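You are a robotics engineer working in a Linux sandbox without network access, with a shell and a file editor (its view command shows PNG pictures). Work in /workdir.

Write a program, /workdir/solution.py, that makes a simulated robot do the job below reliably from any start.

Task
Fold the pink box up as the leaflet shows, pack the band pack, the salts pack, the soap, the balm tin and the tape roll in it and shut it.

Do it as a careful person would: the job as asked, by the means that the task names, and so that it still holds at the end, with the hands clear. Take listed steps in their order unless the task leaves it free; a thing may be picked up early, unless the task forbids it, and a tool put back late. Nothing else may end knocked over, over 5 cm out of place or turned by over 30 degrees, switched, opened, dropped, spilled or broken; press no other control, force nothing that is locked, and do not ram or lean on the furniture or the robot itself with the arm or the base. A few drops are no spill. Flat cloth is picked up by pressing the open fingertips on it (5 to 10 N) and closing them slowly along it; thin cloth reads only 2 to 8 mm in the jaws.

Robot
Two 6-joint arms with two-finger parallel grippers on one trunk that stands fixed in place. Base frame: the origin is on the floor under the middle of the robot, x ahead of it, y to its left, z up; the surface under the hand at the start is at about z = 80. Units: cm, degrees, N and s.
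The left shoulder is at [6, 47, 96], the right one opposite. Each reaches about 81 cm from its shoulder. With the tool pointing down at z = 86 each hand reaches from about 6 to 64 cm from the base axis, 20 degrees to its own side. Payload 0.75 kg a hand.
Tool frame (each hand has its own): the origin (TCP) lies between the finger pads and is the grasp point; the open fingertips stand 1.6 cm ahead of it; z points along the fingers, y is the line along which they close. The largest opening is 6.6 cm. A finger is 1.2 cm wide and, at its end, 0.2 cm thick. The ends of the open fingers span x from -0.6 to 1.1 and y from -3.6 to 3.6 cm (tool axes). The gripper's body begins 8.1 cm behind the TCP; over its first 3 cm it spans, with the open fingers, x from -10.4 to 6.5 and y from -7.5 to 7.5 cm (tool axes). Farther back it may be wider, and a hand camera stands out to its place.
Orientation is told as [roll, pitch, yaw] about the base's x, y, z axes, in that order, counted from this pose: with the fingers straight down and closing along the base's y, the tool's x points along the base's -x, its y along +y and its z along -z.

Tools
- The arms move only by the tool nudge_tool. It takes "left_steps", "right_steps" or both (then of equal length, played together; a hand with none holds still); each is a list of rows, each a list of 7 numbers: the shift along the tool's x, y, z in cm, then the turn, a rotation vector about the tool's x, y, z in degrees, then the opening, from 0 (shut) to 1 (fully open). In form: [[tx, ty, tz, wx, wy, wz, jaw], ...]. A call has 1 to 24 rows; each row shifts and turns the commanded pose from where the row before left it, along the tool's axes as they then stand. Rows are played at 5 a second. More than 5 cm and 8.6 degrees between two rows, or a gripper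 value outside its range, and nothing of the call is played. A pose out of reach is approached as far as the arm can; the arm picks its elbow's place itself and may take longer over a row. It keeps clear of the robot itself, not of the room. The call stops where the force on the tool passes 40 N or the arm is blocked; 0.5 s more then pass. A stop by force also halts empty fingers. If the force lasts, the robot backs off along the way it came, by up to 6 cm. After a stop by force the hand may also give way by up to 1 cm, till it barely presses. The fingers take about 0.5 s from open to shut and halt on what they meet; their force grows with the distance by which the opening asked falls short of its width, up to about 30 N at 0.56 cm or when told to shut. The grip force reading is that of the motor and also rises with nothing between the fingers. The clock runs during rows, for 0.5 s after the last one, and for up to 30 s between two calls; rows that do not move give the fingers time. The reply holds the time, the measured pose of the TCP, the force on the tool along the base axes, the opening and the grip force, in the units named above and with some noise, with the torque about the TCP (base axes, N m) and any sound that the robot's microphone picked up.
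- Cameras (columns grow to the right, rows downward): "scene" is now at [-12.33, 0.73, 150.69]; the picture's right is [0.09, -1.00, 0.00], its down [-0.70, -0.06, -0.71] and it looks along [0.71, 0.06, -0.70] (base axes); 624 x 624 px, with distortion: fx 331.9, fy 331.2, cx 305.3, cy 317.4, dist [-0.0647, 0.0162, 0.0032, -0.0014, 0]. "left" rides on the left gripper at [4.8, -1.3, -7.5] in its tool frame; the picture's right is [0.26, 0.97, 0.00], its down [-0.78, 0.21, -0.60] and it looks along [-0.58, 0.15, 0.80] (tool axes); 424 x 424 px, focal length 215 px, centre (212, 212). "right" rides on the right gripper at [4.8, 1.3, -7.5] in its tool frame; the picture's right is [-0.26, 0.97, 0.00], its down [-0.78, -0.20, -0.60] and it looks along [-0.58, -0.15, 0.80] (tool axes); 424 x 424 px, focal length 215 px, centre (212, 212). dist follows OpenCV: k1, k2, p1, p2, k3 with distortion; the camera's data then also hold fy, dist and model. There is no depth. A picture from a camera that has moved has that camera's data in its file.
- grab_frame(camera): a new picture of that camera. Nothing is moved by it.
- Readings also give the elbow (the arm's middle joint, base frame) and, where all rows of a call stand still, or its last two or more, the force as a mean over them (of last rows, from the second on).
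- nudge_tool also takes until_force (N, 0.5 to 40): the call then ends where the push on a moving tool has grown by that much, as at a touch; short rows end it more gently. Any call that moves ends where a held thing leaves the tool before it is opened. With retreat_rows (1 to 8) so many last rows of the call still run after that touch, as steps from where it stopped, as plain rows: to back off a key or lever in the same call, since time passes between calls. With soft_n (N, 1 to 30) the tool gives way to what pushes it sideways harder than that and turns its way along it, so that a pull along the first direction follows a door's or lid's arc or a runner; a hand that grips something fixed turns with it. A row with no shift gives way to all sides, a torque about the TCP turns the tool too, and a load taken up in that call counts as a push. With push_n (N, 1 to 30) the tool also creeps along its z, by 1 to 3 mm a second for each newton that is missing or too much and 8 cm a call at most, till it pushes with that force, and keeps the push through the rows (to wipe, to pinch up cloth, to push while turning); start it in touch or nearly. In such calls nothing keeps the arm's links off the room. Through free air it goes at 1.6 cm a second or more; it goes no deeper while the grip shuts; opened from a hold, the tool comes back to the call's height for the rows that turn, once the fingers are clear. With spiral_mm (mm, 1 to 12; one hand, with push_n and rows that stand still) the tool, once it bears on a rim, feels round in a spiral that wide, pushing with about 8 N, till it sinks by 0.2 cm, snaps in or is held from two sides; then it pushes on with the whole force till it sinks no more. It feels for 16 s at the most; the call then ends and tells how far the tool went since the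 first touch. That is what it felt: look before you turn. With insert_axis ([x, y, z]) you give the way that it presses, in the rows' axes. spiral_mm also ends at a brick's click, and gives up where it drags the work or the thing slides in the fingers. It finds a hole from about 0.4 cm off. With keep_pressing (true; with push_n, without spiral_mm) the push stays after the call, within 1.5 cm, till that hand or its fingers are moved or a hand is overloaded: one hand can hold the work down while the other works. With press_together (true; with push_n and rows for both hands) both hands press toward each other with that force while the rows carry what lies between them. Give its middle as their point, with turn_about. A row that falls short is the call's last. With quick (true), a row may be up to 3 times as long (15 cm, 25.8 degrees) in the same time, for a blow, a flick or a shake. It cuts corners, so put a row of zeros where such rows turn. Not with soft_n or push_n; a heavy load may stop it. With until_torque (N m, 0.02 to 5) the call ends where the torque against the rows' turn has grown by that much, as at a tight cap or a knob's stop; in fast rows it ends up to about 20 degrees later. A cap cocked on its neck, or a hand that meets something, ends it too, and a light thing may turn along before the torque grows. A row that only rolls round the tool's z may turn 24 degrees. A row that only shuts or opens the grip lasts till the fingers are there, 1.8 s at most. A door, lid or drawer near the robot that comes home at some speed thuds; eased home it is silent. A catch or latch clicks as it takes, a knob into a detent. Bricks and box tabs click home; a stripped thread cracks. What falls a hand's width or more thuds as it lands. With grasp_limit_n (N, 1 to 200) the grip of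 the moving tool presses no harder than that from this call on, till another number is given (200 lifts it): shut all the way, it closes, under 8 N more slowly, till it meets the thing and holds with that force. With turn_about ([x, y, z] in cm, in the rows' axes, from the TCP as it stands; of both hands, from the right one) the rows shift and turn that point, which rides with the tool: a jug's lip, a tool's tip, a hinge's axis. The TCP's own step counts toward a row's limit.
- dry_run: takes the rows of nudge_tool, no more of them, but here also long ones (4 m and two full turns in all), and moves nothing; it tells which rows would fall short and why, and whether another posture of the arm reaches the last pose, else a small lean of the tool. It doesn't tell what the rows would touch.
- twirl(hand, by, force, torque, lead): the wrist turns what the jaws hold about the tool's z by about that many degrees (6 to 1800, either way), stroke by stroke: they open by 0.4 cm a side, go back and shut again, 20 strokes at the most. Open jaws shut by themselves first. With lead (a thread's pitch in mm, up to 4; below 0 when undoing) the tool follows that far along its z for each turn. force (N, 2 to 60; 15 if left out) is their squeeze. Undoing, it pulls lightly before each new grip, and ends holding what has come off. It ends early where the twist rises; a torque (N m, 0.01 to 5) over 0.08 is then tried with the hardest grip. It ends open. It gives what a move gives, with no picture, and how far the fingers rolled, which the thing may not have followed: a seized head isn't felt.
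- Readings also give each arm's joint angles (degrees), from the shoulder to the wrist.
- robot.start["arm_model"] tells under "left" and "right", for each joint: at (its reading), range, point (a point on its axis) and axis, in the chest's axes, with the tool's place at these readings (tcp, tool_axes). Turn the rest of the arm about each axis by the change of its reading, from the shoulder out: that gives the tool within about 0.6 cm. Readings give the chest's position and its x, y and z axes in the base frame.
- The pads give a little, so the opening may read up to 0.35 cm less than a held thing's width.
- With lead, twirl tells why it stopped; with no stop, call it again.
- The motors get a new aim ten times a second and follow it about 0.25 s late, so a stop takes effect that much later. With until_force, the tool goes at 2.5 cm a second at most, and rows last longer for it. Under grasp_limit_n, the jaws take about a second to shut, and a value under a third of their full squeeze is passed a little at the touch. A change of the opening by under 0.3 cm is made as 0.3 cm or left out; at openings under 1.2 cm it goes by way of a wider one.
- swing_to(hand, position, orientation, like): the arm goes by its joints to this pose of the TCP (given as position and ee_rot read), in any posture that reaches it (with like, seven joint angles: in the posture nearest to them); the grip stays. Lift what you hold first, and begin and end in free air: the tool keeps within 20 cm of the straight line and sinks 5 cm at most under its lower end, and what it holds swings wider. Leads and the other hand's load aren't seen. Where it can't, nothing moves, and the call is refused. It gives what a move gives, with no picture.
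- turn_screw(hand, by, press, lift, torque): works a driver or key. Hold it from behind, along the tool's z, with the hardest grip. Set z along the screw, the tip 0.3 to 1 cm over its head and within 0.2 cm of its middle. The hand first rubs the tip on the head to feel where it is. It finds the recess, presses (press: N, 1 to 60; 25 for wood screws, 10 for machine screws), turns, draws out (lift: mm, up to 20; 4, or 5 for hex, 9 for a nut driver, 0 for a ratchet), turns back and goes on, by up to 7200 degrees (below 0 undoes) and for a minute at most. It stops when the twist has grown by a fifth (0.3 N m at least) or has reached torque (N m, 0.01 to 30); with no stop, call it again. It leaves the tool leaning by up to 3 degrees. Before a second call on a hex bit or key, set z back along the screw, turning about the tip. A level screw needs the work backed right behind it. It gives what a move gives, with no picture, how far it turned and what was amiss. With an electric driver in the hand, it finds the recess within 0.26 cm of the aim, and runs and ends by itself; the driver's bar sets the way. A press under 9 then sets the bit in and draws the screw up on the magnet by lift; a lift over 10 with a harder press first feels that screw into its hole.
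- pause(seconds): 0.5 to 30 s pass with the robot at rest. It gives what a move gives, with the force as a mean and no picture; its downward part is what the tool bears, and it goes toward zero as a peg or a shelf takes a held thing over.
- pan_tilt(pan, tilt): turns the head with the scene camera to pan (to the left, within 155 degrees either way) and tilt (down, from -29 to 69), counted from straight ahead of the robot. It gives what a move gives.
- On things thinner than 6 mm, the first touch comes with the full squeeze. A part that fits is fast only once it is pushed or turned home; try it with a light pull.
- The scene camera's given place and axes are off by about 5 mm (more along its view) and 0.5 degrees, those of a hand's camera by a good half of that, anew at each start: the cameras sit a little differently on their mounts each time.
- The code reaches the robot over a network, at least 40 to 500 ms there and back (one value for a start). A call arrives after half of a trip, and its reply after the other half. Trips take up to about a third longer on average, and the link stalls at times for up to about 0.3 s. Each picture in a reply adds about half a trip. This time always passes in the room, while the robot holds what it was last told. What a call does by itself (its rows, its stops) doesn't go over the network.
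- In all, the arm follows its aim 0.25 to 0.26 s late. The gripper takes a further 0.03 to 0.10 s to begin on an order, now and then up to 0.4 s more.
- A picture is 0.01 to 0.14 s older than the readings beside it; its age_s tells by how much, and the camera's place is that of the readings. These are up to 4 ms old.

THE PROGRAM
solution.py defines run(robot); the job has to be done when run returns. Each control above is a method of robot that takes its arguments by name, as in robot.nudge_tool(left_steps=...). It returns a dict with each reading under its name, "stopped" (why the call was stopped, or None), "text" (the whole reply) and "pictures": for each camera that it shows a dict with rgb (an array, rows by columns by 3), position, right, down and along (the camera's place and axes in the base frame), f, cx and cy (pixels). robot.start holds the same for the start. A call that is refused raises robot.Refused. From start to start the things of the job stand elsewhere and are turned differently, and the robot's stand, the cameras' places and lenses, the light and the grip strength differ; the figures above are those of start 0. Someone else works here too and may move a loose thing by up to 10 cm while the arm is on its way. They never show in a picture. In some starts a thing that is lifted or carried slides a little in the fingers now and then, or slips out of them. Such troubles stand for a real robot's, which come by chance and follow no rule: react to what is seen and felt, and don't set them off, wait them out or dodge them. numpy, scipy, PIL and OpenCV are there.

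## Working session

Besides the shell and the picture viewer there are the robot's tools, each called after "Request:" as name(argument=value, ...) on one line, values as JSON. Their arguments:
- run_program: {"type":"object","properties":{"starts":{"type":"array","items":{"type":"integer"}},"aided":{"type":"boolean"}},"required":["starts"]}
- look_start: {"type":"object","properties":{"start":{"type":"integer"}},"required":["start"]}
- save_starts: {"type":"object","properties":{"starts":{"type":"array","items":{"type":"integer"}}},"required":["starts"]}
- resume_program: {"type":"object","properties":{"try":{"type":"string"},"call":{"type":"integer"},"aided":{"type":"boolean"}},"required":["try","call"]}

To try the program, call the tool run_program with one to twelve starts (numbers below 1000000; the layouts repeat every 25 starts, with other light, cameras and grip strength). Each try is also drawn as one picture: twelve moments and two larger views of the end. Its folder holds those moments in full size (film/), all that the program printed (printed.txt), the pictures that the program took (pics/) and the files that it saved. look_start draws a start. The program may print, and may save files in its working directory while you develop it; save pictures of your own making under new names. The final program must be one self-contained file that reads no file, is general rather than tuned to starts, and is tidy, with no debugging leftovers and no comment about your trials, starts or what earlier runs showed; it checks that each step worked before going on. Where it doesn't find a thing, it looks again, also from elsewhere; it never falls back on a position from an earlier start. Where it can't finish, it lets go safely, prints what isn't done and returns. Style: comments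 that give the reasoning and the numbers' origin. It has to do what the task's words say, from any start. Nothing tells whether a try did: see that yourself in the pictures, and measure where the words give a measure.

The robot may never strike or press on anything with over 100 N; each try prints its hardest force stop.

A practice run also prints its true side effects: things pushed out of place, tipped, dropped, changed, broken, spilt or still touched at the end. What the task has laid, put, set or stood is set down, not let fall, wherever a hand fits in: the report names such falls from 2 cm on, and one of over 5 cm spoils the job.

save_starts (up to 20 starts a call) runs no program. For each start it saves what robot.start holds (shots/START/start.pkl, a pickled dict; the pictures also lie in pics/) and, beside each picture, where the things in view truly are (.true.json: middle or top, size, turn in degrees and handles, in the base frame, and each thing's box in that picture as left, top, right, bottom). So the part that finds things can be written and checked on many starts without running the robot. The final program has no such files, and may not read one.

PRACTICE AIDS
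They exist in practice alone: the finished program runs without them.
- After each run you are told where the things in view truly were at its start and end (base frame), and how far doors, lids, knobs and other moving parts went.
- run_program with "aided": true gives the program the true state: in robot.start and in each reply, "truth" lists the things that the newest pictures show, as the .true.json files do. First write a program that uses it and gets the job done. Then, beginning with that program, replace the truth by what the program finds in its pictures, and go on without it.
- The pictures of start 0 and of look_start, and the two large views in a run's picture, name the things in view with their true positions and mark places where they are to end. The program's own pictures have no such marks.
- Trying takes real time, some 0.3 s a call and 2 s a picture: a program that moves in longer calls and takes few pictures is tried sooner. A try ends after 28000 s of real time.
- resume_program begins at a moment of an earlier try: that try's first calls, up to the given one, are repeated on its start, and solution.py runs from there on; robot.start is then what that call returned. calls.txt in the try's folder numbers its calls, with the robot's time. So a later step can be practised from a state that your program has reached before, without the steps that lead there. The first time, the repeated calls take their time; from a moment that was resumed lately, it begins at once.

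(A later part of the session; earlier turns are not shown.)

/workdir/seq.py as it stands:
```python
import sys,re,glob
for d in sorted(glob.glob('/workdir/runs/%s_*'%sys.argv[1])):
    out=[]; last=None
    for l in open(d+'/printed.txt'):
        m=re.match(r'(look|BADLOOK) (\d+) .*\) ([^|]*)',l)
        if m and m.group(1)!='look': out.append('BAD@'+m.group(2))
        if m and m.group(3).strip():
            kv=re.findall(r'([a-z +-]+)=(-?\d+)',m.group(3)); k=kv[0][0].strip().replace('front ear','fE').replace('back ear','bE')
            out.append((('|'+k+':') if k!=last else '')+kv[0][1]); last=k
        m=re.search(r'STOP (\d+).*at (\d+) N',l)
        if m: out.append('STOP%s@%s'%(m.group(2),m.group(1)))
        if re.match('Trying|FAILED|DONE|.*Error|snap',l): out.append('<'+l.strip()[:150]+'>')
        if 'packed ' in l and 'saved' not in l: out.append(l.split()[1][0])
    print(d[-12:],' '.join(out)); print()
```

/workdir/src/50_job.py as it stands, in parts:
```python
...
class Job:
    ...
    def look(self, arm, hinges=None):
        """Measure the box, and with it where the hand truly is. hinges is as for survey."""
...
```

Request:
run_program(starts=[102,104,106,108], aided=true)

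```text
start 102: the program ran to its end; ended at 1757 s after 967 calls; force stops 3, the hardest at 50 N; side effects: none; picture: runs/077_start102/film.png
truly, at the start (base frame, cm): pink box middle [44.6, 24.4, 80.1], turned 1.0 degrees; band pack middle [53.5, -4.4, 81.5], turned -87.0 degrees; pink box inside top [44.6, 24.6, 80.3], turned 1.0 degrees; salts pack middle [46.1, -4.2, 81.6], turned -94.0 degrees; soap middle [38.8, -4.3, 81.3], turned -88.0 degrees; balm tin middle [50.0, -14.2, 81.3], turned -90.0 degrees; tape roll middle [41.5, -14.2, 81.6], turned -90.0 degrees; pink box left side middle [31.0, 24.1, 80.1], turned to -0.0 degrees (shut 90.0, open 0.0); pink box left front ear middle [31.2, 13.4, 80.1], turned to -0.0 degrees (shut 90.0, open 0.0); pink box front wall middle [44.8, 13.8, 80.1], turned to -0.0 degrees (shut 90.0, open 0.0); pink box wall top middle [44.9, 11.0, 80.1], turned to -0.0 degrees (shut 90.0, open 0.0); dark goods tray middle [46.0, -9.0, 80.5], turned -90.0 degrees; pink box inner wall middle [44.9, 8.2, 80.1], turned to -0.0 degrees (shut 90.0, open 0.0); pink box left back ear middle [30.8, 34.7, 80.1], turned to 0.0 degrees (shut 90.0, open 0.0); pink box back wall middle [44.4, 35.0, 80.1], turned to -0.0 degrees (shut 90.0, open 0.0); pink box right front ear middle [58.4, 13.9, 80.1], turned to -0.0 degrees (shut 90.0, open 0.0)
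truly, at the end (base frame, cm): pink box inside top [40.5, 23.1, 80.3], turned 1.0 degrees; pink box wall top middle [40.7, 15.0, 85.0], turned to 91.6 degrees (shut 90.0, open 0.0); pink box lid middle [40.5, 23.5, 84.7], turned to 93.6 degrees (shut 90.0, open 0.0); pink box inner wall middle [40.7, 15.4, 82.6], turned to 87.6 degrees (shut 90.0, open 0.0); pink box front wall middle [40.7, 14.7, 82.6], turned to 89.4 degrees (shut 90.0, open 0.0); pink box lid flap middle [40.7, 15.8, 82.4], turned to 86.3 degrees (shut 90.0, open 0.0); pink box left lid wing middle [30.2, 23.1, 82.9], turned to 100.1 degrees (shut 90.0, open 0.0); pink box left side middle [29.5, 22.7, 82.6], turned to 91.5 degrees (shut 90.0, open 0.0); pink box back wall middle [40.4, 31.1, 82.6], turned to 88.7 degrees (shut 90.0, open 0.0); pink box right side middle [51.7, 23.1, 82.6], turned to 89.5 degrees (shut 90.0, open 0.0); dark goods tray middle [46.0, -9.0, 80.5], turned -90.0 degrees; strap ring middle [59.7, -24.5, 80.2], turned 0.0 degrees; add key middle [62.8, -10.2, 85.9], slid to -0.0 (shut 0.0, open 0.2); clear key middle [63.8, -18.2, 85.9], slid to -0.0 (shut 0.0, open 0.2); middle bench drawer middle [55.0, 25.0, 66.8], slid to 0.0 (shut 0.0, open 36.0); start key middle [63.3, -14.2, 85.9], slid to -0.0 (shut 0.0, open 0.2)
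truly, parts that move: pink box left side turns from 90 (shut) to 0 (open) degrees: -0 at the start, -0 to 146.8 on the way, 91.5 at the end; pink box left front ear turns from 90 (shut) to 0 (open) degrees: -0 at the start, -27.9 to 142.7 on the way, 89.6 at the end; pink box front wall turns from 90 (shut) to 0 (open) degrees: -0 at the start, -0.3 to 90.5 on the way, 89.4 at the end; pink box wall top turns from 90 (shut) to 0 (open) degrees: -0 at the start, -0 to 153.6 on the way, 91.6 at the end; pink box inner wall turns from 90 (shut) to 0 (open) degrees: -0 at the start, -2.8 to 109.4 on the way, 87.6 at the end; pink box left back ear turns from 90 (shut) to 0 (open) degrees: 0 at the start, -27.9 to 162.2 on the way, 91.1 at the end; pink box back wall turns from 90 (shut) to 0 (open) degrees: -0 at the start, -1.1 to 90.7 on the way, 88.7 at the end; pink box right front ear turns from 90 (shut) to 0 (open) degrees: -0 at the start, -44 to 143.8 on the way, 89.6 at the end

start 104: the program ran to its end; ended at 1729 s after 932 calls; force stops 0; side effects: none; picture: runs/077_start104/film.png
truly, at the start (base frame, cm): pink box middle [51.1, 28.3, 80.1], turned -13.0 degrees; band pack middle [52.9, 1.3, 81.5], turned -87.0 degrees; pink box inside top [51.1, 28.5, 80.3], turned -13.0 degrees; salts pack middle [45.5, 1.4, 81.6], turned -94.0 degrees; soap middle [38.2, 1.3, 81.3], turned -88.0 degrees; balm tin middle [49.4, -8.6, 81.3], turned -90.0 degrees; tape roll middle [40.9, -8.6, 81.6], turned -90.0 degrees; pink box left front ear middle [35.4, 20.9, 80.1], turned to -0.0 degrees (shut 90.0, open 0.0); pink box left side middle [37.8, 31.3, 80.1], turned to 0.0 degrees (shut 90.0, open 0.0); pink box front wall middle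 [48.7, 17.9, 80.1], turned to -0.0 degrees (shut 90.0, open 0.0); pink box wall top middle [48.1, 15.2, 80.1], turned to -0.0 degrees (shut 90.0, open 0.0); pink box inner wall middle [47.5, 12.6, 80.1], turned to -0.0 degrees (shut 90.0, open 0.0); dark goods tray middle [45.4, -3.4, 80.5], turned -90.0 degrees; pink box left back ear middle [40.2, 41.6, 80.1], turned to 0.0 degrees (shut 90.0, open 0.0); pink box back wall middle [53.5, 38.7, 80.1], turned to -0.0 degrees (shut 90.0, open 0.0); pink box right front ear middle [62.0, 14.8, 80.1], turned to -0.0 degrees (shut 90.0, open 0.0)
truly, at the end (base frame, cm): pink box middle [39.9, 21.9, 80.2], turned 0.0 degrees; band pack middle [52.9, 1.3, 81.5], turned -87.0 degrees; pink box inside top [39.9, 22.1, 80.3], turned 0.0 degrees; salts pack middle [45.5, 1.4, 81.6], turned -94.0 degrees; soap middle [38.2, 1.3, 81.3], turned -88.0 degrees; balm tin middle [49.4, -8.6, 81.3], turned -90.0 degrees; tape roll middle [40.9, -8.6, 81.6], turned -90.0 degrees; pink box left back ear middle [31.5, 29.6, 82.6], turned to 94.4 degrees (shut 90.0, open 0.0); pink box back wall middle [40.0, 32.6, 80.2], turned to -0.0 degrees (shut 90.0, open 0.0); pink box right back ear middle [48.4, 29.6, 82.6], turned to 92.8 degrees (shut 90.0, open 0.0); pink box lid middle [40.0, 42.7, 80.1], turned to 0.0 degrees (shut 90.0, open 0.0); pink box left lid wing middle [29.7, 43.0, 82.0], turned to 103.2 degrees (shut 90.0, open 0.0); pink box left side middle [28.8, 22.0, 82.6], turned to 90.0 degrees (shut 90.0, open 0.0); pink box right lid wing middle [50.4, 43.0, 82.0], turned to 97.4 degrees (shut 90.0, open 0.0); pink box right side middle [51.1, 21.9, 82.6], turned to 89.7 degrees (shut 90.0, open 0.0); pink box wall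 top middle [39.9, 14.1, 85.0], turned to 90.6 degrees (shut 90.0, open 0.0)
truly, parts that move: pink box left front ear turns from 90 (shut) to 0 (open) degrees: -0 at the start, -43.8 to 132 on the way, 89.6 at the end; pink box left side turns from 90 (shut) to 0 (open) degrees: 0 at the start, 0 to 150.5 on the way, 90 at the end; pink box front wall turns from 90 (shut) to 0 (open) degrees: -0 at the start, -0.3 to 90.6 on the way, 89.4 at the end; pink box wall top turns from 90 (shut) to 0 (open) degrees: -0 at the start, -0.1 to 149 on the way, 90.6 at the end; pink box inner wall turns from 90 (shut) to 0 (open) degrees: -0 at the start, -0.7 to 110 on the way, 88.5 at the end; pink box left back ear turns from 90 (shut) to 0 (open) degrees: 0 at the start, -43.7 to 163.5 on the way, 94.4 at the end; pink box back wall turns from 90 (shut) to 0 (open) degrees: -0 at the start, -1 to 0.4 on the way, -0 at the end; pink box right front ear turns from 90 (shut) to 0 (open) degrees: -0 at the start, -23.1 to 138.4 on the way, 89.6 at the end

start 106: the program ran to its end; ended at 1082 s after 596 calls; force stops 12, the hardest at 50 N; side effects: none; picture: runs/077_start106/film.png
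truly, at the start (base frame, cm): pink box middle [40.3, 20.1, 80.1], turned -32.0 degrees; band pack middle [30.2, -11.8, 81.5], turned -6.0 degrees; pink box inside top [40.4, 20.2, 80.3], turned -32.0 degrees; salts pack middle [28.8, -19.1, 81.6], turned -13.0 degrees; soap middle [27.7, -26.3, 81.3], turned -7.0 degrees; balm tin middle [39.3, -16.8, 81.3], turned -9.0 degrees; tape roll middle [37.9, -25.2, 81.6], turned -9.0 degrees; pink box wall top middle [33.1, 8.8, 80.1], turned to -0.0 degrees (shut 90.0, open 0.0); pink box front wall middle [34.6, 11.1, 80.1], turned to -0.0 degrees (shut 90.0, open 0.0); pink box inner wall middle [31.6, 6.5, 80.1], turned to -0.0 degrees (shut 90.0, open 0.0); dark goods tray middle [33.5, -19.9, 80.5], turned -9.0 degrees; clear key middle [53.1, -18.5, 85.9], slid to -0.0 (shut 0.0, open 0.2); start key middle [53.1, -14.5, 85.9], slid to -0.0 (shut 0.0, open 0.2); pink box right front ear middle [46.0, 3.7, 80.1], turned to -0.0 degrees (shut 90.0, open 0.0); add key middle [53.1, -10.5, 85.9], slid to -0.0 (shut 0.0, open 0.2); hold timer middle [52.5, -14.5, 82.9], turned -90.0 degrees
truly, at the end (base frame, cm): pink box middle [40.7, 20.8, 80.2], turned 0.0 degrees; band pack middle [36.6, 1.3, 81.1], turned 69.0 degrees; pink box inside top [40.7, 20.9, 80.3], turned 0.0 degrees; salts pack middle [28.8, -19.1, 81.6], turned -13.0 degrees; soap middle [27.7, -26.3, 81.3], turned -7.0 degrees; balm tin middle [39.3, -16.8, 81.3], turned -9.0 degrees; tape roll middle [37.9, -25.2, 81.6], turned -9.0 degrees; pink box wall top middle [40.8, 12.9, 85.0], turned to 94.9 degrees (shut 90.0, open 0.0); pink box front wall middle [40.8, 12.6, 82.6], turned to 89.4 degrees (shut 90.0, open 0.0); pink box left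 front ear middle [32.5, 12.9, 82.6], turned to 89.6 degrees (shut 90.0, open 0.0); pink box inner wall middle [40.8, 13.3, 82.6], turned to 84.2 degrees (shut 90.0, open 0.0); pink box left back ear middle [32.3, 28.3, 82.6], turned to 94.9 degrees (shut 90.0, open 0.0); pink box right back ear middle [49.1, 28.8, 82.6], turned to 86.8 degrees (shut 90.0, open 0.0); pink box back wall middle [40.7, 31.4, 80.2], turned to -0.0 degrees (shut 90.0, open 0.0); pink box left side middle [29.6, 20.7, 82.6], turned to 90.1 degrees (shut 90.0, open 0.0); pink box right side middle [51.9, 20.8, 82.6], turned to 90.2 degrees (shut 90.0, open 0.0)
truly, parts that move: pink box wall top turns from 90 (shut) to 0 (open) degrees: -0 at the start, -0 to 147.1 on the way, 94.9 at the end; pink box front wall turns from 90 (shut) to 0 (open) degrees: -0 at the start, -0.2 to 90.6 on the way, 89.4 at the end; pink box inner wall turns from 90 (shut) to 0 (open) degrees: -0 at the start, -2.6 to 103.3 on the way, 84.2 at the end; clear key slides from 0 (shut) to 2 (open) mm: -0 at the start, -0 to -0 on the way, -0 at the end; start key slides from 0 (shut) to 2 (open) mm: -0 at the start, -0 to -0 on the way, -0 at the end; pink box right front ear turns from 90 (shut) to 0 (open) degrees: -0 at the start, -19.9 to 133.9 on the way, 89.6 at the end; add key slides from 0 (shut) to 2 (open) mm: -0 at the start, -0 to -0 on the way, -0 at the end; pink box left front ear turns from 90 (shut) to 0 (open) degrees: -0 at the start, -51 to 151.9 on the way, 89.6 at the end

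start 108: the program ran to its end; ended at 1539 s after 879 calls; force stops 12, the hardest at 50 N; side effects: kit box front is still touched; picture: runs/077_start108/film.png
truly, at the start (base frame, cm): pink box middle [45.3, 22.3, 80.1], turned 6.0 degrees; band pack middle [39.4, -18.9, 81.5], turned 179.0 degrees; pink box inside top [45.2, 22.4, 80.3], turned 6.0 degrees; salts pack middle [40.0, -11.5, 81.6], turned 172.0 degrees; soap middle [40.4, -4.2, 81.3], turned 178.0 degrees; balm tin middle [29.8, -14.8, 81.3], turned 176.0 degrees; tape roll middle [30.4, -6.3, 81.6], turned 176.0 degrees; pink box left front ear middle [32.8, 10.2, 80.1], turned to -0.0 degrees (shut 90.0, open 0.0); pink box left side middle [31.7, 20.9, 80.1], turned to 0.0 degrees (shut 90.0, open 0.0); pink box front wall middle [46.4, 11.7, 80.1], turned to -0.0 degrees (shut 90.0, open 0.0); dark goods tray middle [35.3, -11.1, 80.5], turned 176.0 degrees; pink box wall top middle [46.6, 8.9, 80.1], turned to -0.0 degrees (shut 90.0, open 0.0); pink box inner wall middle [46.9, 6.2, 80.1], turned to -0.0 degrees (shut 90.0, open 0.0); pink box left back ear middle [30.7, 31.4, 80.1], turned to 0.0 degrees (shut 90.0, open 0.0); start key middle [53.1, -14.5, 85.9], slid to -0.0 (shut 0.0, open 0.2); add key middle [53.1, -10.5, 85.9], slid to -0.0 (shut 0.0, open 0.2)
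truly, at the end (base frame, cm): pink box middle [40.0, 24.2, 80.1], turned -4.0 degrees; band pack middle [35.2, 26.4, 81.4], turned 18.0 degrees; pink box inside top [40.0, 24.3, 80.3], turned -4.0 degrees; salts pack middle [34.1, 21.4, 81.5], turned 4.0 degrees; soap middle [44.0, 26.2, 81.2], turned 172.0 degrees; balm tin middle [41.3, 21.0, 81.2], turned -116.0 degrees; tape roll middle [46.3, 20.9, 81.5], turned -112.0 degrees; pink box front wall middle [39.4, 16.0, 82.6], turned to 89.4 degrees (shut 90.0, open 0.0); pink box wall top middle [39.4, 16.3, 85.0], turned to 92.6 degrees (shut 90.0, open 0.0); pink box inner wall middle [39.5, 16.7, 82.6], turned to 86.6 degrees (shut 90.0, open 0.0); pink box lid flap middle [41.1, 38.3, 96.9], turned to 72.7 degrees (shut 90.0, open 0.0); pink box lid middle [41.1, 38.6, 88.4], turned to 70.0 degrees (shut 90.0, open 0.0); pink box left side middle [29.0, 25.0, 82.6], turned to 91.4 degrees (shut 90.0, open 0.0); pink box left lid wing middle [30.7, 37.6, 89.1], turned to 102.7 degrees (shut 90.0, open 0.0); pink box right lid wing middle [51.3, 36.1, 89.1], turned to 100.4 degrees (shut 90.0, open 0.0); pink box right side middle [51.2, 23.3, 82.6], turned to 89.5 degrees (shut 90.0, open 0.0)
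truly, parts that move: pink box left front ear turns from 90 (shut) to 0 (open) degrees: -0 at the start, -49.9 to 146.6 on the way, 89.6 at the end; pink box left side turns from 90 (shut) to 0 (open) degrees: 0 at the start, 0 to 152.1 on the way, 91.4 at the end; pink box front wall turns from 90 (shut) to 0 (open) degrees: -0 at the start, -2.6 to 90.6 on the way, 89.4 at the end; pink box wall top turns from 90 (shut) to 0 (open) degrees: -0 at the start, -0.1 to 142.7 on the way, 92.6 at the end; pink box inner wall turns from 90 (shut) to 0 (open) degrees: -0 at the start, -0.9 to 106.2 on the way, 86.6 at the end; pink box left back ear turns from 90 (shut) to 0 (open) degrees: 0 at the start, -49.8 to 167.3 on the way, 97.3 at the end; start key slides from 0 (shut) to 2 (open) mm: -0 at the start, -0 to -0 on the way, -0 at the end; add key slides from 0 (shut) to 2 (open) mm: -0 at the start, -0 to -0 on the way, -0 at the end
```

```bash
cd /workdir; python3 seq.py 077
```

```text
077_start102 |side-:-0 3 11 19 26 39 75 <Trying to fold up the near side: the box has crept away.> 75 86 86 86 87 |side+:1 13 26 42 43 80 <Trying to fold up the far side: the box has crept away.> |side-:84 85 |side+:79 90 |fE+:-20 76 |bE+:-15 75 |side-:86 87 |fE-:-12 21 <Trying to fold in the near ears: the box has crept away.> |side-:82 88 |fE-:-0 STOP48@256 38 STOP49@263 37 <Trying to fold in the near ears: the box has crept away.> |side-:80 88 |fE-:38 STOP50@290 46 75 |bE-:-14 76 |side-:72 86 |top:-0 0 -0 4 12 20 29 42 84 |front:0 22 36 42 |side+:81 88 |side-:81 90 |front:46 89 |bE+:74 97 |wing+:-0 13 31 92 102 |flap:0 0 -0 -0 -0 1 <Trying to fold up the flap: the box has crept away.> 1 17 45 75 |bE-:75 94 |wing-:1 2 2 2 12 24 90 100 T T T T T |flap:75 |back:30 |lid:89 <snap ([40.5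, 22.9, 80.1], 1.0, 0) top=92 lid=94 inner=88 front=89 flap=86 wing-=100 side-=92 wing+=103 back=89> <DONE>

077_start104 |side-:-1 -1 -1 -1 -1 -0 -0 -0 -1 -1 -1 <Trying to fold up the near side: the box has crept away.> -0 -0 -0 -1 -0 -0 -1 -0 0 3 15 <Trying to fold up the near side: the box has crept away.> 16 33 78 89 90 90 |side+:-0 -0 -0 -0 -0 <Trying to fold up the far side: the box has crept away.> |side-:89 90 |side+:-0 -0 -1 -1 -0 2 5 <Trying to fold up the far side: the box has crept away.> |side-:89 90 |side+:5 22 43 85 <Trying to fold up the far side: the box has crept away.> |side-:89 90 |side+:86 |fE+:-9 75 |bE+:-9 71 |side-:90 90 |fE-:-21 72 <Trying to fold in the near ears: the box has crept away.> |side-:76 91 |fE-:68 |bE-:-22 80 |side-:76 91 |top:0 10 17 24 49 85 |side-:87 90 |front:-1 22 38 |side+:77 86 |side-:81 91 |front:36 90 89 |bE+:71 93 |wing+:2 18 46 97 |flap:1 2 1 1 5 24 72 |bE-:78 95 |wing-:1 10 25 88 102 <Trying to pack the goods: the band pack is out of reach.> <Trying to pack the goods: the band pack is out of reach.> <Trying to pack the goods: the band pack is out of reach.> <Trying to pack the goods: the band pack is out of reach.> <Trying to pack the goods: the band pack is out of reach.> <FAILED packed> <snap ([39.9, 21.9, 80.2], 0.0, 0) backE-=94 backE+=93 wing-=103 side-=90 wing+=97 side+=90 top=91>

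077_start106 |side-:-0 3 22 39 80 89 90 89 |side+:0 -0 2 20 43 86 |side-:88 87 |fE+:-7 70 |bE+:-8 72 |side-:88 89 |fE-:-25 79 |bE-:-21 75 |side-:73 89 |top:-0 STOP42@210 1 9 19 24 31 79 |front:-1 21 39 |side+:75 86 |side-:84 90 |front:37 STOP45@320 STOP48@330 STOP50@333 STOP40@334 40 |inner:-3 <Trying to roll the front wall over: the front wall did not lock.> |side-:89 STOP45@356 90 |front:39 STOP40@364 89 STOP42@401 |bE+:72 STOP46@407 89 |wing+:1 STOP46@432 0 STOP40@441 0 STOP42@450 -0 0 22 94 |flap:1 0 22 53 76 |bE-:74 96 |wing-:3 5 21 79 102 <Trying to pack the goods: a pose is out of the right arm's reach.>

077_start108 |side-:-0 -1 2 20 37 82 89 89 85 |side+:0 3 25 49 84 STOP40@120 85 |fE+:-3 74 |bE+:-5 73 |side-:84 90 |fE-:-24 76 <Trying to fold in the near ears: the box has crept away.> |side-:77 92 |fE-:74 |bE-:-21 77 |side-:74 88 |top:0 5 16 24 34 81 |side-:88 91 |front:-0 16 33 29 STOP45@315 41 |side+:74 84 |side-:81 91 |front:43 BAD@348 89 |bE+:72 98 |wing+:1 -0 26 STOP48@422 20 STOP47@430 20 STOP46@436 22 STOP49@442 20 STOP43@449 58 99 |flap:-0 STOP50@481 -1 STOP41@489 -0 23 74 |bE-:75 95 |wing-:3 STOP40@546 4 STOP43@553 5 STOP45@560 5 20 80 102 T T T T T |flap:73 BAD@754 |back:26 26 |flap:73 <Trying to shut the lid: the lid does not stay down.> 68 BAD@802 |back:38 BAD@805 40 38 |flap:91 <Trying to shut the lid: the lid does not stay down.> 91 83 <Trying to shut the lid: the lid does not stay down.> 85 <Trying to shut the lid: the left arm was stopped on its way.>
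```

```bash
cd /workdir; awk '/saved packed/,0' runs/077_start108/printed.txt | grep -v '^  *$'| cut -c1-200 | head -60; echo; awk '/saved wing-/,0' runs/077_start106/printed.txt | grep -v '^  *$'| cut -c1-170; awk '/saved wing-/,0' runs/077_start104/printed.txt | cut -c1-120 | head -10
```

```text
== saved packed call 729 t 1250.9
look 732 l s260/282 h77/80 box [41.2 20.8] -1.0 ([ 0.1 -0. ]) flap=73 | ERR 
look 735 r s264/283 h132/159 box [41.2 20.7] -0.9 ([ 0.1 -0.1])  | ERR top=-8
look 742 l s205/226 h81/83 box [41.1 21.3] -1.7 ([ 0.  -0.1])  | ERR top=-8
   flap held err [ 0.2 -0.2  0.2] w1.7/0.0 gf 0.0 F [ 6  1 -6] [41.1, 21.4] top=93
   back up err [-0.  0. -1.] w0.3/0.0 gf 12.5 F [-7 10 -2] [40.7, 21.4] flap=65 top=93 lid=64
BADLOOK 754 l s179/235 h38/84 box [40.6 21.4] -1.9 ([-0.1 -0.1]) back=26 | ERR top=-8 flap=10 lid=-30
look 757 l s185/234 h56/98 box [40.6 21.4] -2.0 ([-0.1 -0.1]) back=26 | ERR top=-8 flap=10 back=20 inner=8
   over err [ 0.   0.3 -1.1] w6.6/6.6 gf 0.4 F [-9  7 -1] [40.6, 21.4] inner=87 top=93 lid=104 wing-=122 wing+=111 backE-=140
   tucked err [-0.3  0.3 -0.9] w3.1/3.1 gf 0.2 F [-6  6  3] [40.4, 20.2] flap=95 top=93 inner=87 lid=127 wing-=114 backE-=167
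   down err [ 0.2 -0.1  0.3] w5.5/5.5 gf 0.1 F [10 -9 -2] [40.4, 20.2] top=93 inner=87 backE-=97 back=13
   pressed err [-0.1  0.2 -0.8] w5.5/5.5 gf 0.0 F [ 2 -2  8] [40.4, 20.2] top=93 inner=87 backE-=97 back=13
look 774 l s217/286 h85/123 box [40.3 20.8] 1.6 ([-0.1  0.6]) flap=73 lid=68 back=20 | ERR top=-7 inner=9
Trying to shut the lid: the lid does not stay down.
look 780 l s216/284 h52/84 box [40.5 20.5] 3.1 ([0.1 0.3]) flap=68 | ERR back=7
look 783 r s229/267 h116/170 box [40.5 20.3] 2.4 ([0.1 0.1])  | ERR top=-7 inner=9
look 790 l s192/229 h65/66 box [40.5 21.1] 0.8 ([ 0.1 -0.1])  | ERR inner=9 top=-7
   flap held err [-0.1  0.1 -0.8] w1.7/0.0 gf 0.1 F [-1 -1  2] [40.4, 21.2] flap=73 inner=87 top=93 lid=71 backE-=97
   back up err [-0.1 -0.  -0.9] w0.3/0.0 gf 14.3 F [-9 11 -4] [40.0, 22.1] flap=54 inner=87 top=93 lid=75
BADLOOK 802 l s185/244 h27/93 box [40.1 22.7] -0.4 ([ 0.1 -0.1]) back=38 | ERR top=-7 inner=9 flap=11 lid=-51
BADLOOK 805 l s182/246 h55/129 box [40.1 22.7] -0.5 ([ 0.1 -0.1]) back=40 | ERR top=-8 inner=9 flap=11 lid=-51
look 808 l s185/247 h72/160 box [40.1 22.7] -0.5 ([ 0.1 -0.1]) back=38 | ERR top=-8 inner=8 flap=11 back=33
   over err [-0. -0. -1.] w6.6/6.6 gf 0.0 F [-8  6 -1] [40.0, 22.8] top=93 inner=87 flap=73 lid=71
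   tucked err [-0.2  0.2 -1.1] w3.1/3.1 gf 0.0 F [-10  14   1] [40.0, 22.8] top=93 inner=87 back=10
   down err [ 0.4 -0.1  0.4] w5.5/5.5 gf 0.0 F [ 8 -9 -2] [40.0, 22.8] top=93 inner=87 back=9
   pressed err [-0.1  0.2 -1.2] w5.5/5.5 gf 0.0 F [ 2 -2  5] [40.0, 22.8] top=93 inner=87 back=9
look 825 l s257/294 h110/150 box [39.9 22.6] -0.4 ([-0.1 -0.2]) flap=91 lid=56 back=22 | ERR top=-8 flap=19 inner=8 lid=-15
Trying to shut the lid: the lid does not stay down.
look 831 l s249/291 h47/51 box [40.  22.7] -0.4 ([ 0.  -0.1]) flap=91 | ERR flap=19 lid=-15 back=13
look 834 r s252/294 h106/180 box [39.9 22.6] -0.4 ([-0.1 -0.2])  | ERR top=-8 inner=8 flap=18
look 841 l s207/247 h55/58 box [40.  23.3] -1.8 ([ 0.  -0.1])  | ERR top=-7 inner=9 flap=18 back=12
   over err [-0.  -0.  -0.9] w6.4/6.6 gf 0.0 F [-8  4  0] [40.0, 23.5] top=93 inner=87 side-=91 flap=73 lid=71
   tucked err [-0.2  0.4 -1.1] w3.1/3.1 gf 0.1 F [-10  14   0] [40.0, 23.5] top=93 inner=87 side-=91 back=10
   down err [ 0.3 -0.   0.5] w5.5/5.5 gf 0.0 F [ 8 -9 -2] [40.0, 23.5] top=93 inner=87 side-=91 back=10
   pressed err [-0.3  0.4 -1.2] w5.5/5.5 gf 0.0 F [0 0 3] [40.0, 23.5] top=93 inner=87 side-=91 back=10
look 858 l s248/280 h109/146 box [39.9 23.3] -1.8 ([-0.1 -0.2]) flap=83 lid=61 back=18 | ERR top=-8 flap=10 inner=9 lid=-10
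Trying to shut the lid: the lid does not stay down.
look 864 l s252/280 h40/44 box [40.  23.3] -1.8 ([ 0.  -0.2]) flap=85 | ERR flap=12 lid=-10 back=8
look 867 r s253/282 h123/172 box [40.  23.3] -2.0 ([-0.  -0.2])  | ERR top=-7 inner=9 flap=12 lid=-9
look 873 l s199/237 h46/52 box [40. 24.] -3.7 ([-0.  -0.1])  | ERR top=-7 inner=9 flap=12 back=8
   REACH 874
Trying to shut the lid: the left arm was stopped on its way.
   REACH 876
   REACH 877
   REACH 878
   REACH 879
4.0, 6.5), CLEAR)
    ~~~~~~~~~~^^^^^^^^^^^^^^^^^^^^^^^^^^^^^^^^^^^^^^^^^^^^^^
  File "solution.py", line 269, in travel
    raise Trouble("the %s arm was stopped on its way" % self.name)
<run_path>.Trouble: the left arm was stopped on its way

During handling of the above exception, another exception occurred:

Traceback (most recent call last):
  File "solution.py", line 1874, in run
    try: script(J)
         ~~~~~~^^^
  File "solution.py", line 1885, in script
    if not J.persist(*step):

== saved wing- call 576 t 1050.2
   seen band pack [ 30.2  -11.99  80.14] -6 err [-0.1 -0.2 -0.3] w6.6/6.6 gf 0.1 F [-8  4 -3] [40.7, 20.8] top=95
   seen salts pack [ 28.77 -19.26  80.1 ] -11 err [-0.1 -0.2 -0.3] w6.6/6.6 gf 0.1 F [-8  4 -3] [40.7, 20.8] top=95
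   seen soap [ 27.54 -26.4   80.4 ] -5 err [-0.1 -0.2 -0.3] w6.6/6.6 gf 0.1 F [-8  4 -3] [40.7, 20.8] top=95
   seen balm tin [ 39.2  -16.94  80.31] 2 err [-0.1 -0.2 -0.3] w6.6/6.6 gf 0.1 F [-8  4 -3] [40.7, 20.8] top=95
   seen tape roll [ 37.86 -25.41  80.29] -25 err [-0.1 -0.2 -0.3] w6.6/6.6 gf 0.1 F [-8  4 -3] [40.7, 20.8] top=95
   found band pack [ 30.37 -10.67  80.13] -5 m0.05 side -186 lean 0 err [0.1 0.1 0.1] w6.3/6.6 gf 0.2 F [2 1 5] [40.7, 20.8] top=95 inner=84
   around err [-0.1  0.1 -0.1] w5.8/5.8 gf 0.1 F [-6 -9  0] [40.7, 20.8] top=95 inner=84
   gripped err [-0.3  0.4  0. ] w3.9/0.0 gf 6.6 F [-1 -2  4] [40.7, 20.8] top=95 inner=84
   down err [0.3 0.6 0.4] w3.9/0.0 gf 5.9 F [ 2  3 11] [40.7, 20.8] top=95 inner=84
Trying to pack the goods: a pose is out of the right arm's reach.
 File "solution.py", line 1874, in run
    try: script(J)
         ~~~~~~^^^
  File "solution.py", line 1885, in script
    if not J.persist(*step):
           ~~~~~~~~~^^^^^^^
  File "solution.py", line 1779, in persist
    self.let_go()
    ~~~~~~~~~~~^^
  File "solution.py", line 1727, in let_go
    self.right.travel(PARKED, TABLE + 14)
    ~~~~~~~~~~~~~~~~~^^^^^^^^^^^^^^^^^^^^
  File "solution.py", line 268, in travel
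    if not self.move(*path, speed=speed, carrying=carrying):
           ~~~~~~~~~^^^^^^^^^^^^^^^^^^^^^^^^^^^^^^^^^^^^^^^
  File "solution.py", line 1822, in mv
    r = _m(*p, **k)
  File "solution.py", line 277, in move
    rows, states = self.plan(poses, speed)
                   ~~~~~~~~~^^^^^^^^^^^^^^
  File "solution.py", line 201, in plan
    raise Trouble("a pose is out of the %s arm's reach" % self.name)
<run_path>.Trouble: a pose is out of the right arm's reach

== saved wing- call 894 t 1680.8
look 898 l s155/179 h59/71 box [44.3 22.4] 0.3 ([-0.2 -0.1])  | ERR top=-7
look 906 l s144/170 h64/67 box [39.8 21.9] -0.3 ([-0.1 -0. ])  | ERR top=-6 inner=6
   seen band pack [52.97  1.11 80.11] -87 err [-0.2  0.1  0. ] w6.6/6.6 gf 0.1 F [-8  2 -3] [39.9, 21.9] top=91 inner=88
   seen salts pack [45.78  1.29 80.1 ] 89 err [-0.2  0.1  0. ] w6.6/6.6 gf 0.1 F [-8  2 -3] [39.9, 21.9] top=91 inner=88
   seen soap [38.24  1.14 80.23] -88 err [-0.2  0.1  0. ] w6.6/6.6 gf 0.1 F [-8  2 -3] [39.9, 21.9] top=91 inner=88
   seen balm tin [49.35 -8.73 80.32] -4 err [-0.2  0.1  0. ] w6.6/6.6 gf 0.1 F [-8  2 -3] [39.9, 21.9] top=91 inner=88
   seen tape roll [40.91 -8.8  80.27] 6 err [-0.2  0.1  0. ] w6.6/6.6 gf 0.1 F [-8  2 -3] [39.9, 21.9] top=91 inner=88
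Trying to pack the goods: the band pack is out of reach.
   seen band pack [52.97  1.11 80.11] -87 err [-0.   0.1  0. ] w6.6/6.6 gf 0.0 F [-4  1 -2] [39.9, 21.9] top=91
```

```bash
cd /workdir && cat > flat.sh <<'EOF'
for d in runs/$1_*; do echo "== $d"; grep -E "pinch tilt|stroke|STOP.* N|^look.* (side.|top|front|wing.|flap)=" $d/printed.txt | sed -E 's/^look ([0-9]+) .*\) ([a-z +-]+=-?[0-9]+).*/L \2/; s/ +pinch tilt (\S+) slid (\S+) spare (\S+) dz (\S+).* F \[ *\S+ +\S+ +(\S+)\].*/P[\1 sl\2 sp\3 dz\4 F\5]/; s/ +stroke (\S+) press (\S+) err (\[[^]]*\]) (w\S+) gf (\S+) F (\[[^]]*\]).*/S[\2 \4 F\6]/; s/ +STOP.* at ([0-9]+) N.*/STOP\1/' | tr '\n' ' ' | sed 's/  */ /g; s/L /\n/g' | grep -E "P\[-" | cut -c1-130; done
EOF
sh flat.sh 077
```

```text
== runs/077_start102
side-=-0 P[-2.2 sl0.16 sp-0.36 dz-0.01 F20] S[18/11 w4.0/5.0 F[-10 4 8]] 
side-=3 P[-2.2 sl0.19 sp-0.45 dz0.00 F18] S[20/11 w3.8/4.9 F[-10 4 6]] 
side-=11 P[-2.2 sl0.25 sp-0.51 dz0.01 F17] S[21/11 w4.5/4.9 F[-12 5 11]] 
side+=1 P[-2.2 sl0.16 sp0.03 dz-0.10 F28] S[25/15 w4.3/5.4 F[-1 2 8]] 
side+=13 P[-2.2 sl0.25 sp-0.06 dz-0.13 F27] S[27/15 w4.1/5.3 F[1 0 6]] 
top=-0 P[-2.2 sl0.03 sp-0.18 dz-0.12 F37] S[24/14 w4.2/5.4 F[-5 8 24]] 
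top=0 P[-2.2 sl-0.01 sp0.03 dz-0.13 F29] S[26/14 w4.2/5.6 F[3 0 8]] 
top=-0 P[-2.2 sl-0.02 sp-0.24 dz-0.15 F29] S[27/14 w4.1/5.3 F[ 0 6 20]] 
top=4 P[-2.2 sl0.01 sp-0.18 dz-0.16 F30] S[27/14 w5.0/5.4 F[ 8 -4 20]] 
top=12 P[-2.2 sl0.15 sp-0.18 dz-0.18 F34] S[27/14 w4.8/5.4 F[ 1 -1 19]] 
front=0 P[-2.2 sl0.02 sp0.33 dz-0.26 F35] S[24/14 w4.8/5.9 F[ 4 -4 17]] 
wing+=-0 P[-2.2 sl0.24 sp-0.05 dz-0.03 F32] S[25/15 w3.8/4.9 F[-2 -2 10]] 
wing+=13 P[-2.2 sl0.20 sp0.01 dz-0.07 F30] S[27/15 w4.2/4.9 F[ 7 -1 3]] 
flap=0 P[-2.2 sl0.75 sp0.26 dz-0.00 F26] S[22/13 w3.8/5.1 F[-10 2 8]] 
flap=0 P[-2.2 sl0.96 sp-0.01 dz-0.02 F26] S[23/13 w3.7/4.8 F[-10 2 10]] 
flap=-0 P[-2.2 sl0.65 sp0.32 dz-0.08 F30] S[25/13 w3.9/5.2 F[-10 1 11]] 
flap=-0 P[-2.2 sl0.38 sp0.35 dz-0.16 F28] S[25/13 w3.9/5.2 F[-11 1 12]] 
flap=-0 P[-2.2 sl0.30 sp0.41 dz-0.14 F27] S[25/13 w4.0/5.3 F[-10 1 9]] 
flap=1 P[-2.2 sl0.54 sp0.50 dz-0.13 F34] S[22/13 w4.7/5.4 F[-12 4 17]] 
wing-=1 P[-2.2 sl0.22 sp-0.50 dz-0.03 F20] S[18/11 w3.1/4.4 F[-10 1 4]] 
wing-=2 P[-2.2 sl0.30 sp-0.44 dz-0.04 F19] S[19/11 w3.3/4.5 F[-9 0 2]] 
wing-=2 P[-2.2 sl0.29 sp-0.44 dz-0.03 F17] S[21/11 w3.1/4.5 F[-8 1 3]] 
wing-=2 P[-2.2 sl0.28 sp-0.29 dz-0.02 F20] S[21/11 w3.4/4.6 F[-9 -1 4]] 
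wing-=12 P[-2.2 sl0.31 sp-0.56 dz-0.04 F16] S[21/11 w4.1/4.4 F[-12 1 12]] 
== runs/077_start104
side-=-1 P[-2.2 sl0.21 sp-0.61 dz-0.13 F16] S[18/11 w3.4/4.8 F[-12 2 16]] 
side-=-1 P[-2.2 sl0.34 sp-0.68 dz-0.09 F16] S[19/11 w3.3/4.7 F[-14 4 15]] 
side-=-1 P[-2.2 sl0.23 sp-0.61 dz-0.09 F16] S[21/11 w3.4/4.8 F[-14 2 16]] 
side-=-1 P[-2.2 sl0.25 sp-0.52 dz-0.06 F13] S[21/11 w3.5/4.9 F[-14 2 16]] 
side-=-1 P[-2.2 sl0.21 sp-0.45 dz-0.09 F19] S[21/11 w3.5/4.9 F[-11 1 16]] 
side-=-0 P[-2.2 sl0.22 sp-0.61 dz-0.08 F15] S[21/11 w3.4/4.8 F[-13 3 17]] 
side-=-0 P[-2.2 sl0.25 sp-0.61 dz-0.10 F15] S[21/11 w3.4/4.8 F[-14 2 17]] 
side-=-0 P[-2.2 sl0.17 sp-0.38 dz-0.08 F17] S[21/11 w3.7/5.0 F[-13 0 18]] 
side-=-1 P[-2.2 sl0.19 sp-0.52 dz-0.08 F16] S[21/11 w3.5/4.9 F[-15 2 19]] 
side-=-1 P[-2.2 sl0.16 sp-0.45 dz-0.07 F18] S[21/11 w3.7/4.9 F[-15 1 20]] 
side-=-0 P[-2.2 sl0.18 sp-0.45 dz-0.08 F16] S[18/11 w3.6/4.9 F[-13 2 16]] 
side-=-0 P[-2.2 sl0.24 sp-0.61 dz-0.07 F17] S[19/11 w3.4/4.8 F[-12 3 17]] 
side-=-0 P[-2.2 sl0.12 sp-0.48 dz-0.09 F16] S[21/11 w3.8/4.9 F[-14 6 19]] 
side-=-1 P[-2.2 sl0.16 sp-0.61 dz-0.10 F20] S[21/11 w3.5/4.8 F[-15 3 16]] 
side-=-0 P[-2.2 sl0.38 sp-0.75 dz-0.07 F17] S[21/11 w3.3/4.6 F[-15 4 16]] 
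side-=-0 P[-2.2 sl0.27 sp-0.71 dz-0.06 F16] S[21/11 w3.4/4.7 F[-12 3 13]] 
side-=-1 P[-2.2 sl0.17 sp-0.48 dz-0.06 F16] S[21/11 w3.8/4.9 F[-14 4 16]] 
side-=-0 P[-2.2 sl0.22 sp-0.45 dz-0.10 F18] S[21/11 w3.6/4.9 F[-12 1 15]] 
side-=0 P[-2.2 sl0.19 sp-0.52 dz-0.07 F17] S[21/11 w3.5/4.9 F[-12 2 13]] 
side-=3 P[-2.2 sl0.21 sp-0.45 dz-0.06 F20] S[21/11 w4.7/4.9 F[-17 7 22]] 
side+=-0 P[-2.2 sl0.03 sp0.18 dz-0.07 F30] S[25/15 w4.4/5.6 F[ 9 0 10]] 
side+=-0 P[-2.2 sl0.09 sp0.18 dz-0.07 F31] S[27/15 w4.2/5.6 F[9 1 9]] 
side+=-0 P[-2.2 sl0.08 sp0.21 dz-0.08 F32] S[28/15 w4.5/5.6 F[ 8 2 10]] 
side+=-0 P[-2.2 sl0.09 sp-0.02 dz-0.07 F33] S[28/15 w4.1/5.4 F[7 1 9]] 
side+=-0 P[-2.2 sl0.05 sp0.05 dz-0.02 F31] S[25/15 w4.4/5.4 F[ 8 1 10]] 
side+=-0 P[-2.2 sl0.02 sp-0.02 dz-0.10 F31] S[27/15 w4.0/5.4 F[10 1 9]] 
side+=-1 P[-2.2 sl0.19 sp-0.02 dz-0.09 F30] S[28/15 w4.0/5.4 F[ 6 1 10]] 
side+=-1 P[-2.2 sl0.17 sp0.01 dz-0.09 F26] S[28/15 w4.0/5.4 F[ 6 0 10]] 
side+=-0 P[-2.2 sl0.13 sp-0.22 dz-0.09 F25] S[28/15 w3.8/5.2 F[ 7 2 10]] 
side+=2 P[-2.2 sl0.29 sp-0.02 dz-0.14 F24] S[28/15 w4.3/5.4 F[ 5 2 12]] 
side+=5 P[-2.2 sl0.17 sp0.11 dz-0.18 F28] S[25/15 w4.1/5.5 F[-6 6 16]] 
top=0 P[-2.2 sl0.07 sp0.14 dz-0.17 F30] S[24/14 w5.5/5.7 F[ 5 -7 23]] 
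top=10 P[-2.2 sl0.14 sp-0.12 dz-0.17 F35] S[24/14 w5.4/5.4 F[ 1 -5 25]] 
front=-1 P[-2.2 sl0.01 sp0.18 dz-0.23 F34] S[24/14 w5.4/5.7 F[ 5 -8 26]] 
wing+=2 P[-2.2 sl0.76 sp-0.61 dz0.17 F25] S[25/15 w3.9/4.3 F[6 0 6]] 
flap=1 P[-2.2 sl1.50 sp-1.01 dz-0.00 F27] 
flap=2 P[-1.8 sl1.24 sp-0.58 dz-0.10 F26] 
flap=1 P[-1.4 sl0.37 sp0.51 dz-0.21 F31] S[22/13 w4.1/5.4 F[-8 7 14]] 
flap=1 P[-1.4 sl0.71 sp0.05 dz-0.14 F31] S[23/13 w3.7/4.9 F[-12 6 14]] 
flap=5 P[-1.4 sl0.77 sp-0.02 dz-0.17 F31] S[25/13 w4.7/4.8 F[-9 9 18]] 
wing-=1 P[-2.2 sl0.41 sp-0.38 dz-0.06 F15] S[18/11 w3.5/4.5 F[-9 -6 20]] 
wing-=10 P[-2.2 sl0.41 sp-0.55 dz-0.07 F16] S[19/11 w4.4/4.4 F[-18 -2 27]] 
== runs/077_start106
side-=-0 P[-2.2 sl0.23 sp-0.48 dz-0.05 F20] S[18/11 w3.5/4.9 F[-12 9 14]] 
side-=3 P[-2.2 sl0.14 sp-0.45 dz-0.01 F19] S[19/11 w5.0/4.9 F[-17 12 23]] 
side+=0 P[-2.2 sl0.04 sp0.05 dz-0.10 F36] S[25/15 w4.2/5.4 F[ 4 -6 11]] 
side+=-0 P[-2.2 sl0.14 sp0.05 dz-0.15 F32] S[27/15 w4.3/5.4 F[ 9 -5 11]] 
side+=2 P[-2.2 sl0.19 sp-0.05 dz-0.21 F31] S[28/15 w5.1/5.3 F[11 -3 11]] 
top=-0 STOP42 P[-2.2 sl0.16 sp-0.11 dz-0.21 F1] 
top=1 P[-2.2 sl0.01 sp-0.17 dz-0.17 F30] S[22/14 w5.5/5.4 F[ 5 -6 16]] 
top=9 P[-2.2 sl0.04 sp0.02 dz-0.19 F29] S[21/14 w5.5/5.6 F[ 6 -10 14]] 
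front=-1 P[-2.2 sl-0.01 sp0.08 dz0.02 F28] S[24/14 w5.5/5.6 F[ 3 -4 24]] 
wing+=1 STOP46 P[-2.2 sl0.19 sp0.66 dz-0.06 F5] 
wing+=0 P[-2.2 sl0.30 sp0.54 dz-0.05 F36] STOP40 S[22/14 w6.1/5.5 F[-12 3 1]] 
wing+=0 STOP42 P[-2.2 sl0.18 sp0.63 dz-0.05 F6] 
wing+=-0 P[-2.2 sl0.02 sp0.88 dz-0.05 F34] S[16/11 w4.5/5.8 F[12 2 8]] 
wing+=0 P[-2.2 sl0.21 sp0.26 dz-0.07 F29] S[18/12 w4.7/5.2 F[13 0 10]] 
flap=1 P[-2.2 sl0.26 sp0.76 dz-0.15 F34] S[22/13 w4.4/5.6 F[-16 6 21]] 
flap=0 P[-2.2 sl0.46 sp0.02 dz-0.09 F33] S[23/13 w4.8/4.9 F[-15 9 22]] 
wing-=3 P[-2.2 sl0.08 sp0.29 dz-0.06 F33] S[18/11 w3.9/5.2 F[-14 1 12]] 
wing-=5 P[-2.2 sl0.28 sp-0.51 dz-0.04 F21] S[19/11 w4.6/4.4 F[-18 1 28]] 
== runs/077_start108
side-=-0 P[-2.2 sl0.09 sp-0.26 dz0.04 F17] S[19/12 w4.1/5.1 F[-14 8 13]] 
side-=-1 P[-2.2 sl0.13 sp-0.41 dz0.05 F20] S[20/12 w3.6/5.0 F[-14 8 13]] 
side-=2 P[-2.2 sl0.18 sp-0.17 dz-0.03 F20] S[22/12 w5.1/5.2 F[-15 7 20]] 
side+=0 P[-2.2 sl0.17 sp0.06 dz-0.06 F32] S[25/15 w4.2/5.5 F[ 0 -2 9]] 
side+=3 P[-2.2 sl0.25 sp-0.09 dz-0.11 F23] S[27/15 w5.0/5.3 F[ 8 -5 8]] 
top=0 P[-2.2 sl0.01 sp0.09 dz-0.07 F36] S[24/14 w5.6/5.6 F[ 2 -4 13]] 
top=5 P[-2.2 sl0.13 sp0.20 dz-0.14 F36] S[24/14 w5.6/5.8 F[ 2 -6 13]] 
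front=-0 P[-2.2 sl0.00 sp0.12 dz0.03 F32] S[24/14 w5.0/5.7 F[ 0 -5 11]] 
wing+=1 P[-2.2 sl0.13 sp0.75 dz0.12 F37] S[25/15 w4.5/5.7 F[ 9 -2 11]] 
wing+=-0 P[-2.2 sl0.25 sp0.43 dz0.02 F37] S[27/15 w4.4/5.4 F[ 9 -3 9]] 
flap=-0 STOP50 P[-2.2 sl-0.02 sp0.73 dz0.01 F6] 
flap=-0 P[-2.2 sl0.02 sp0.12 dz0.01 F34] S[16/11 w5.0/5.0 F[-12 8 26]] 
wing-=5 P[-2.2 sl0.43 sp-1.08 dz0.06 F20] S[9/8 w4.2/3.8 F[-18 1 23]] 
```

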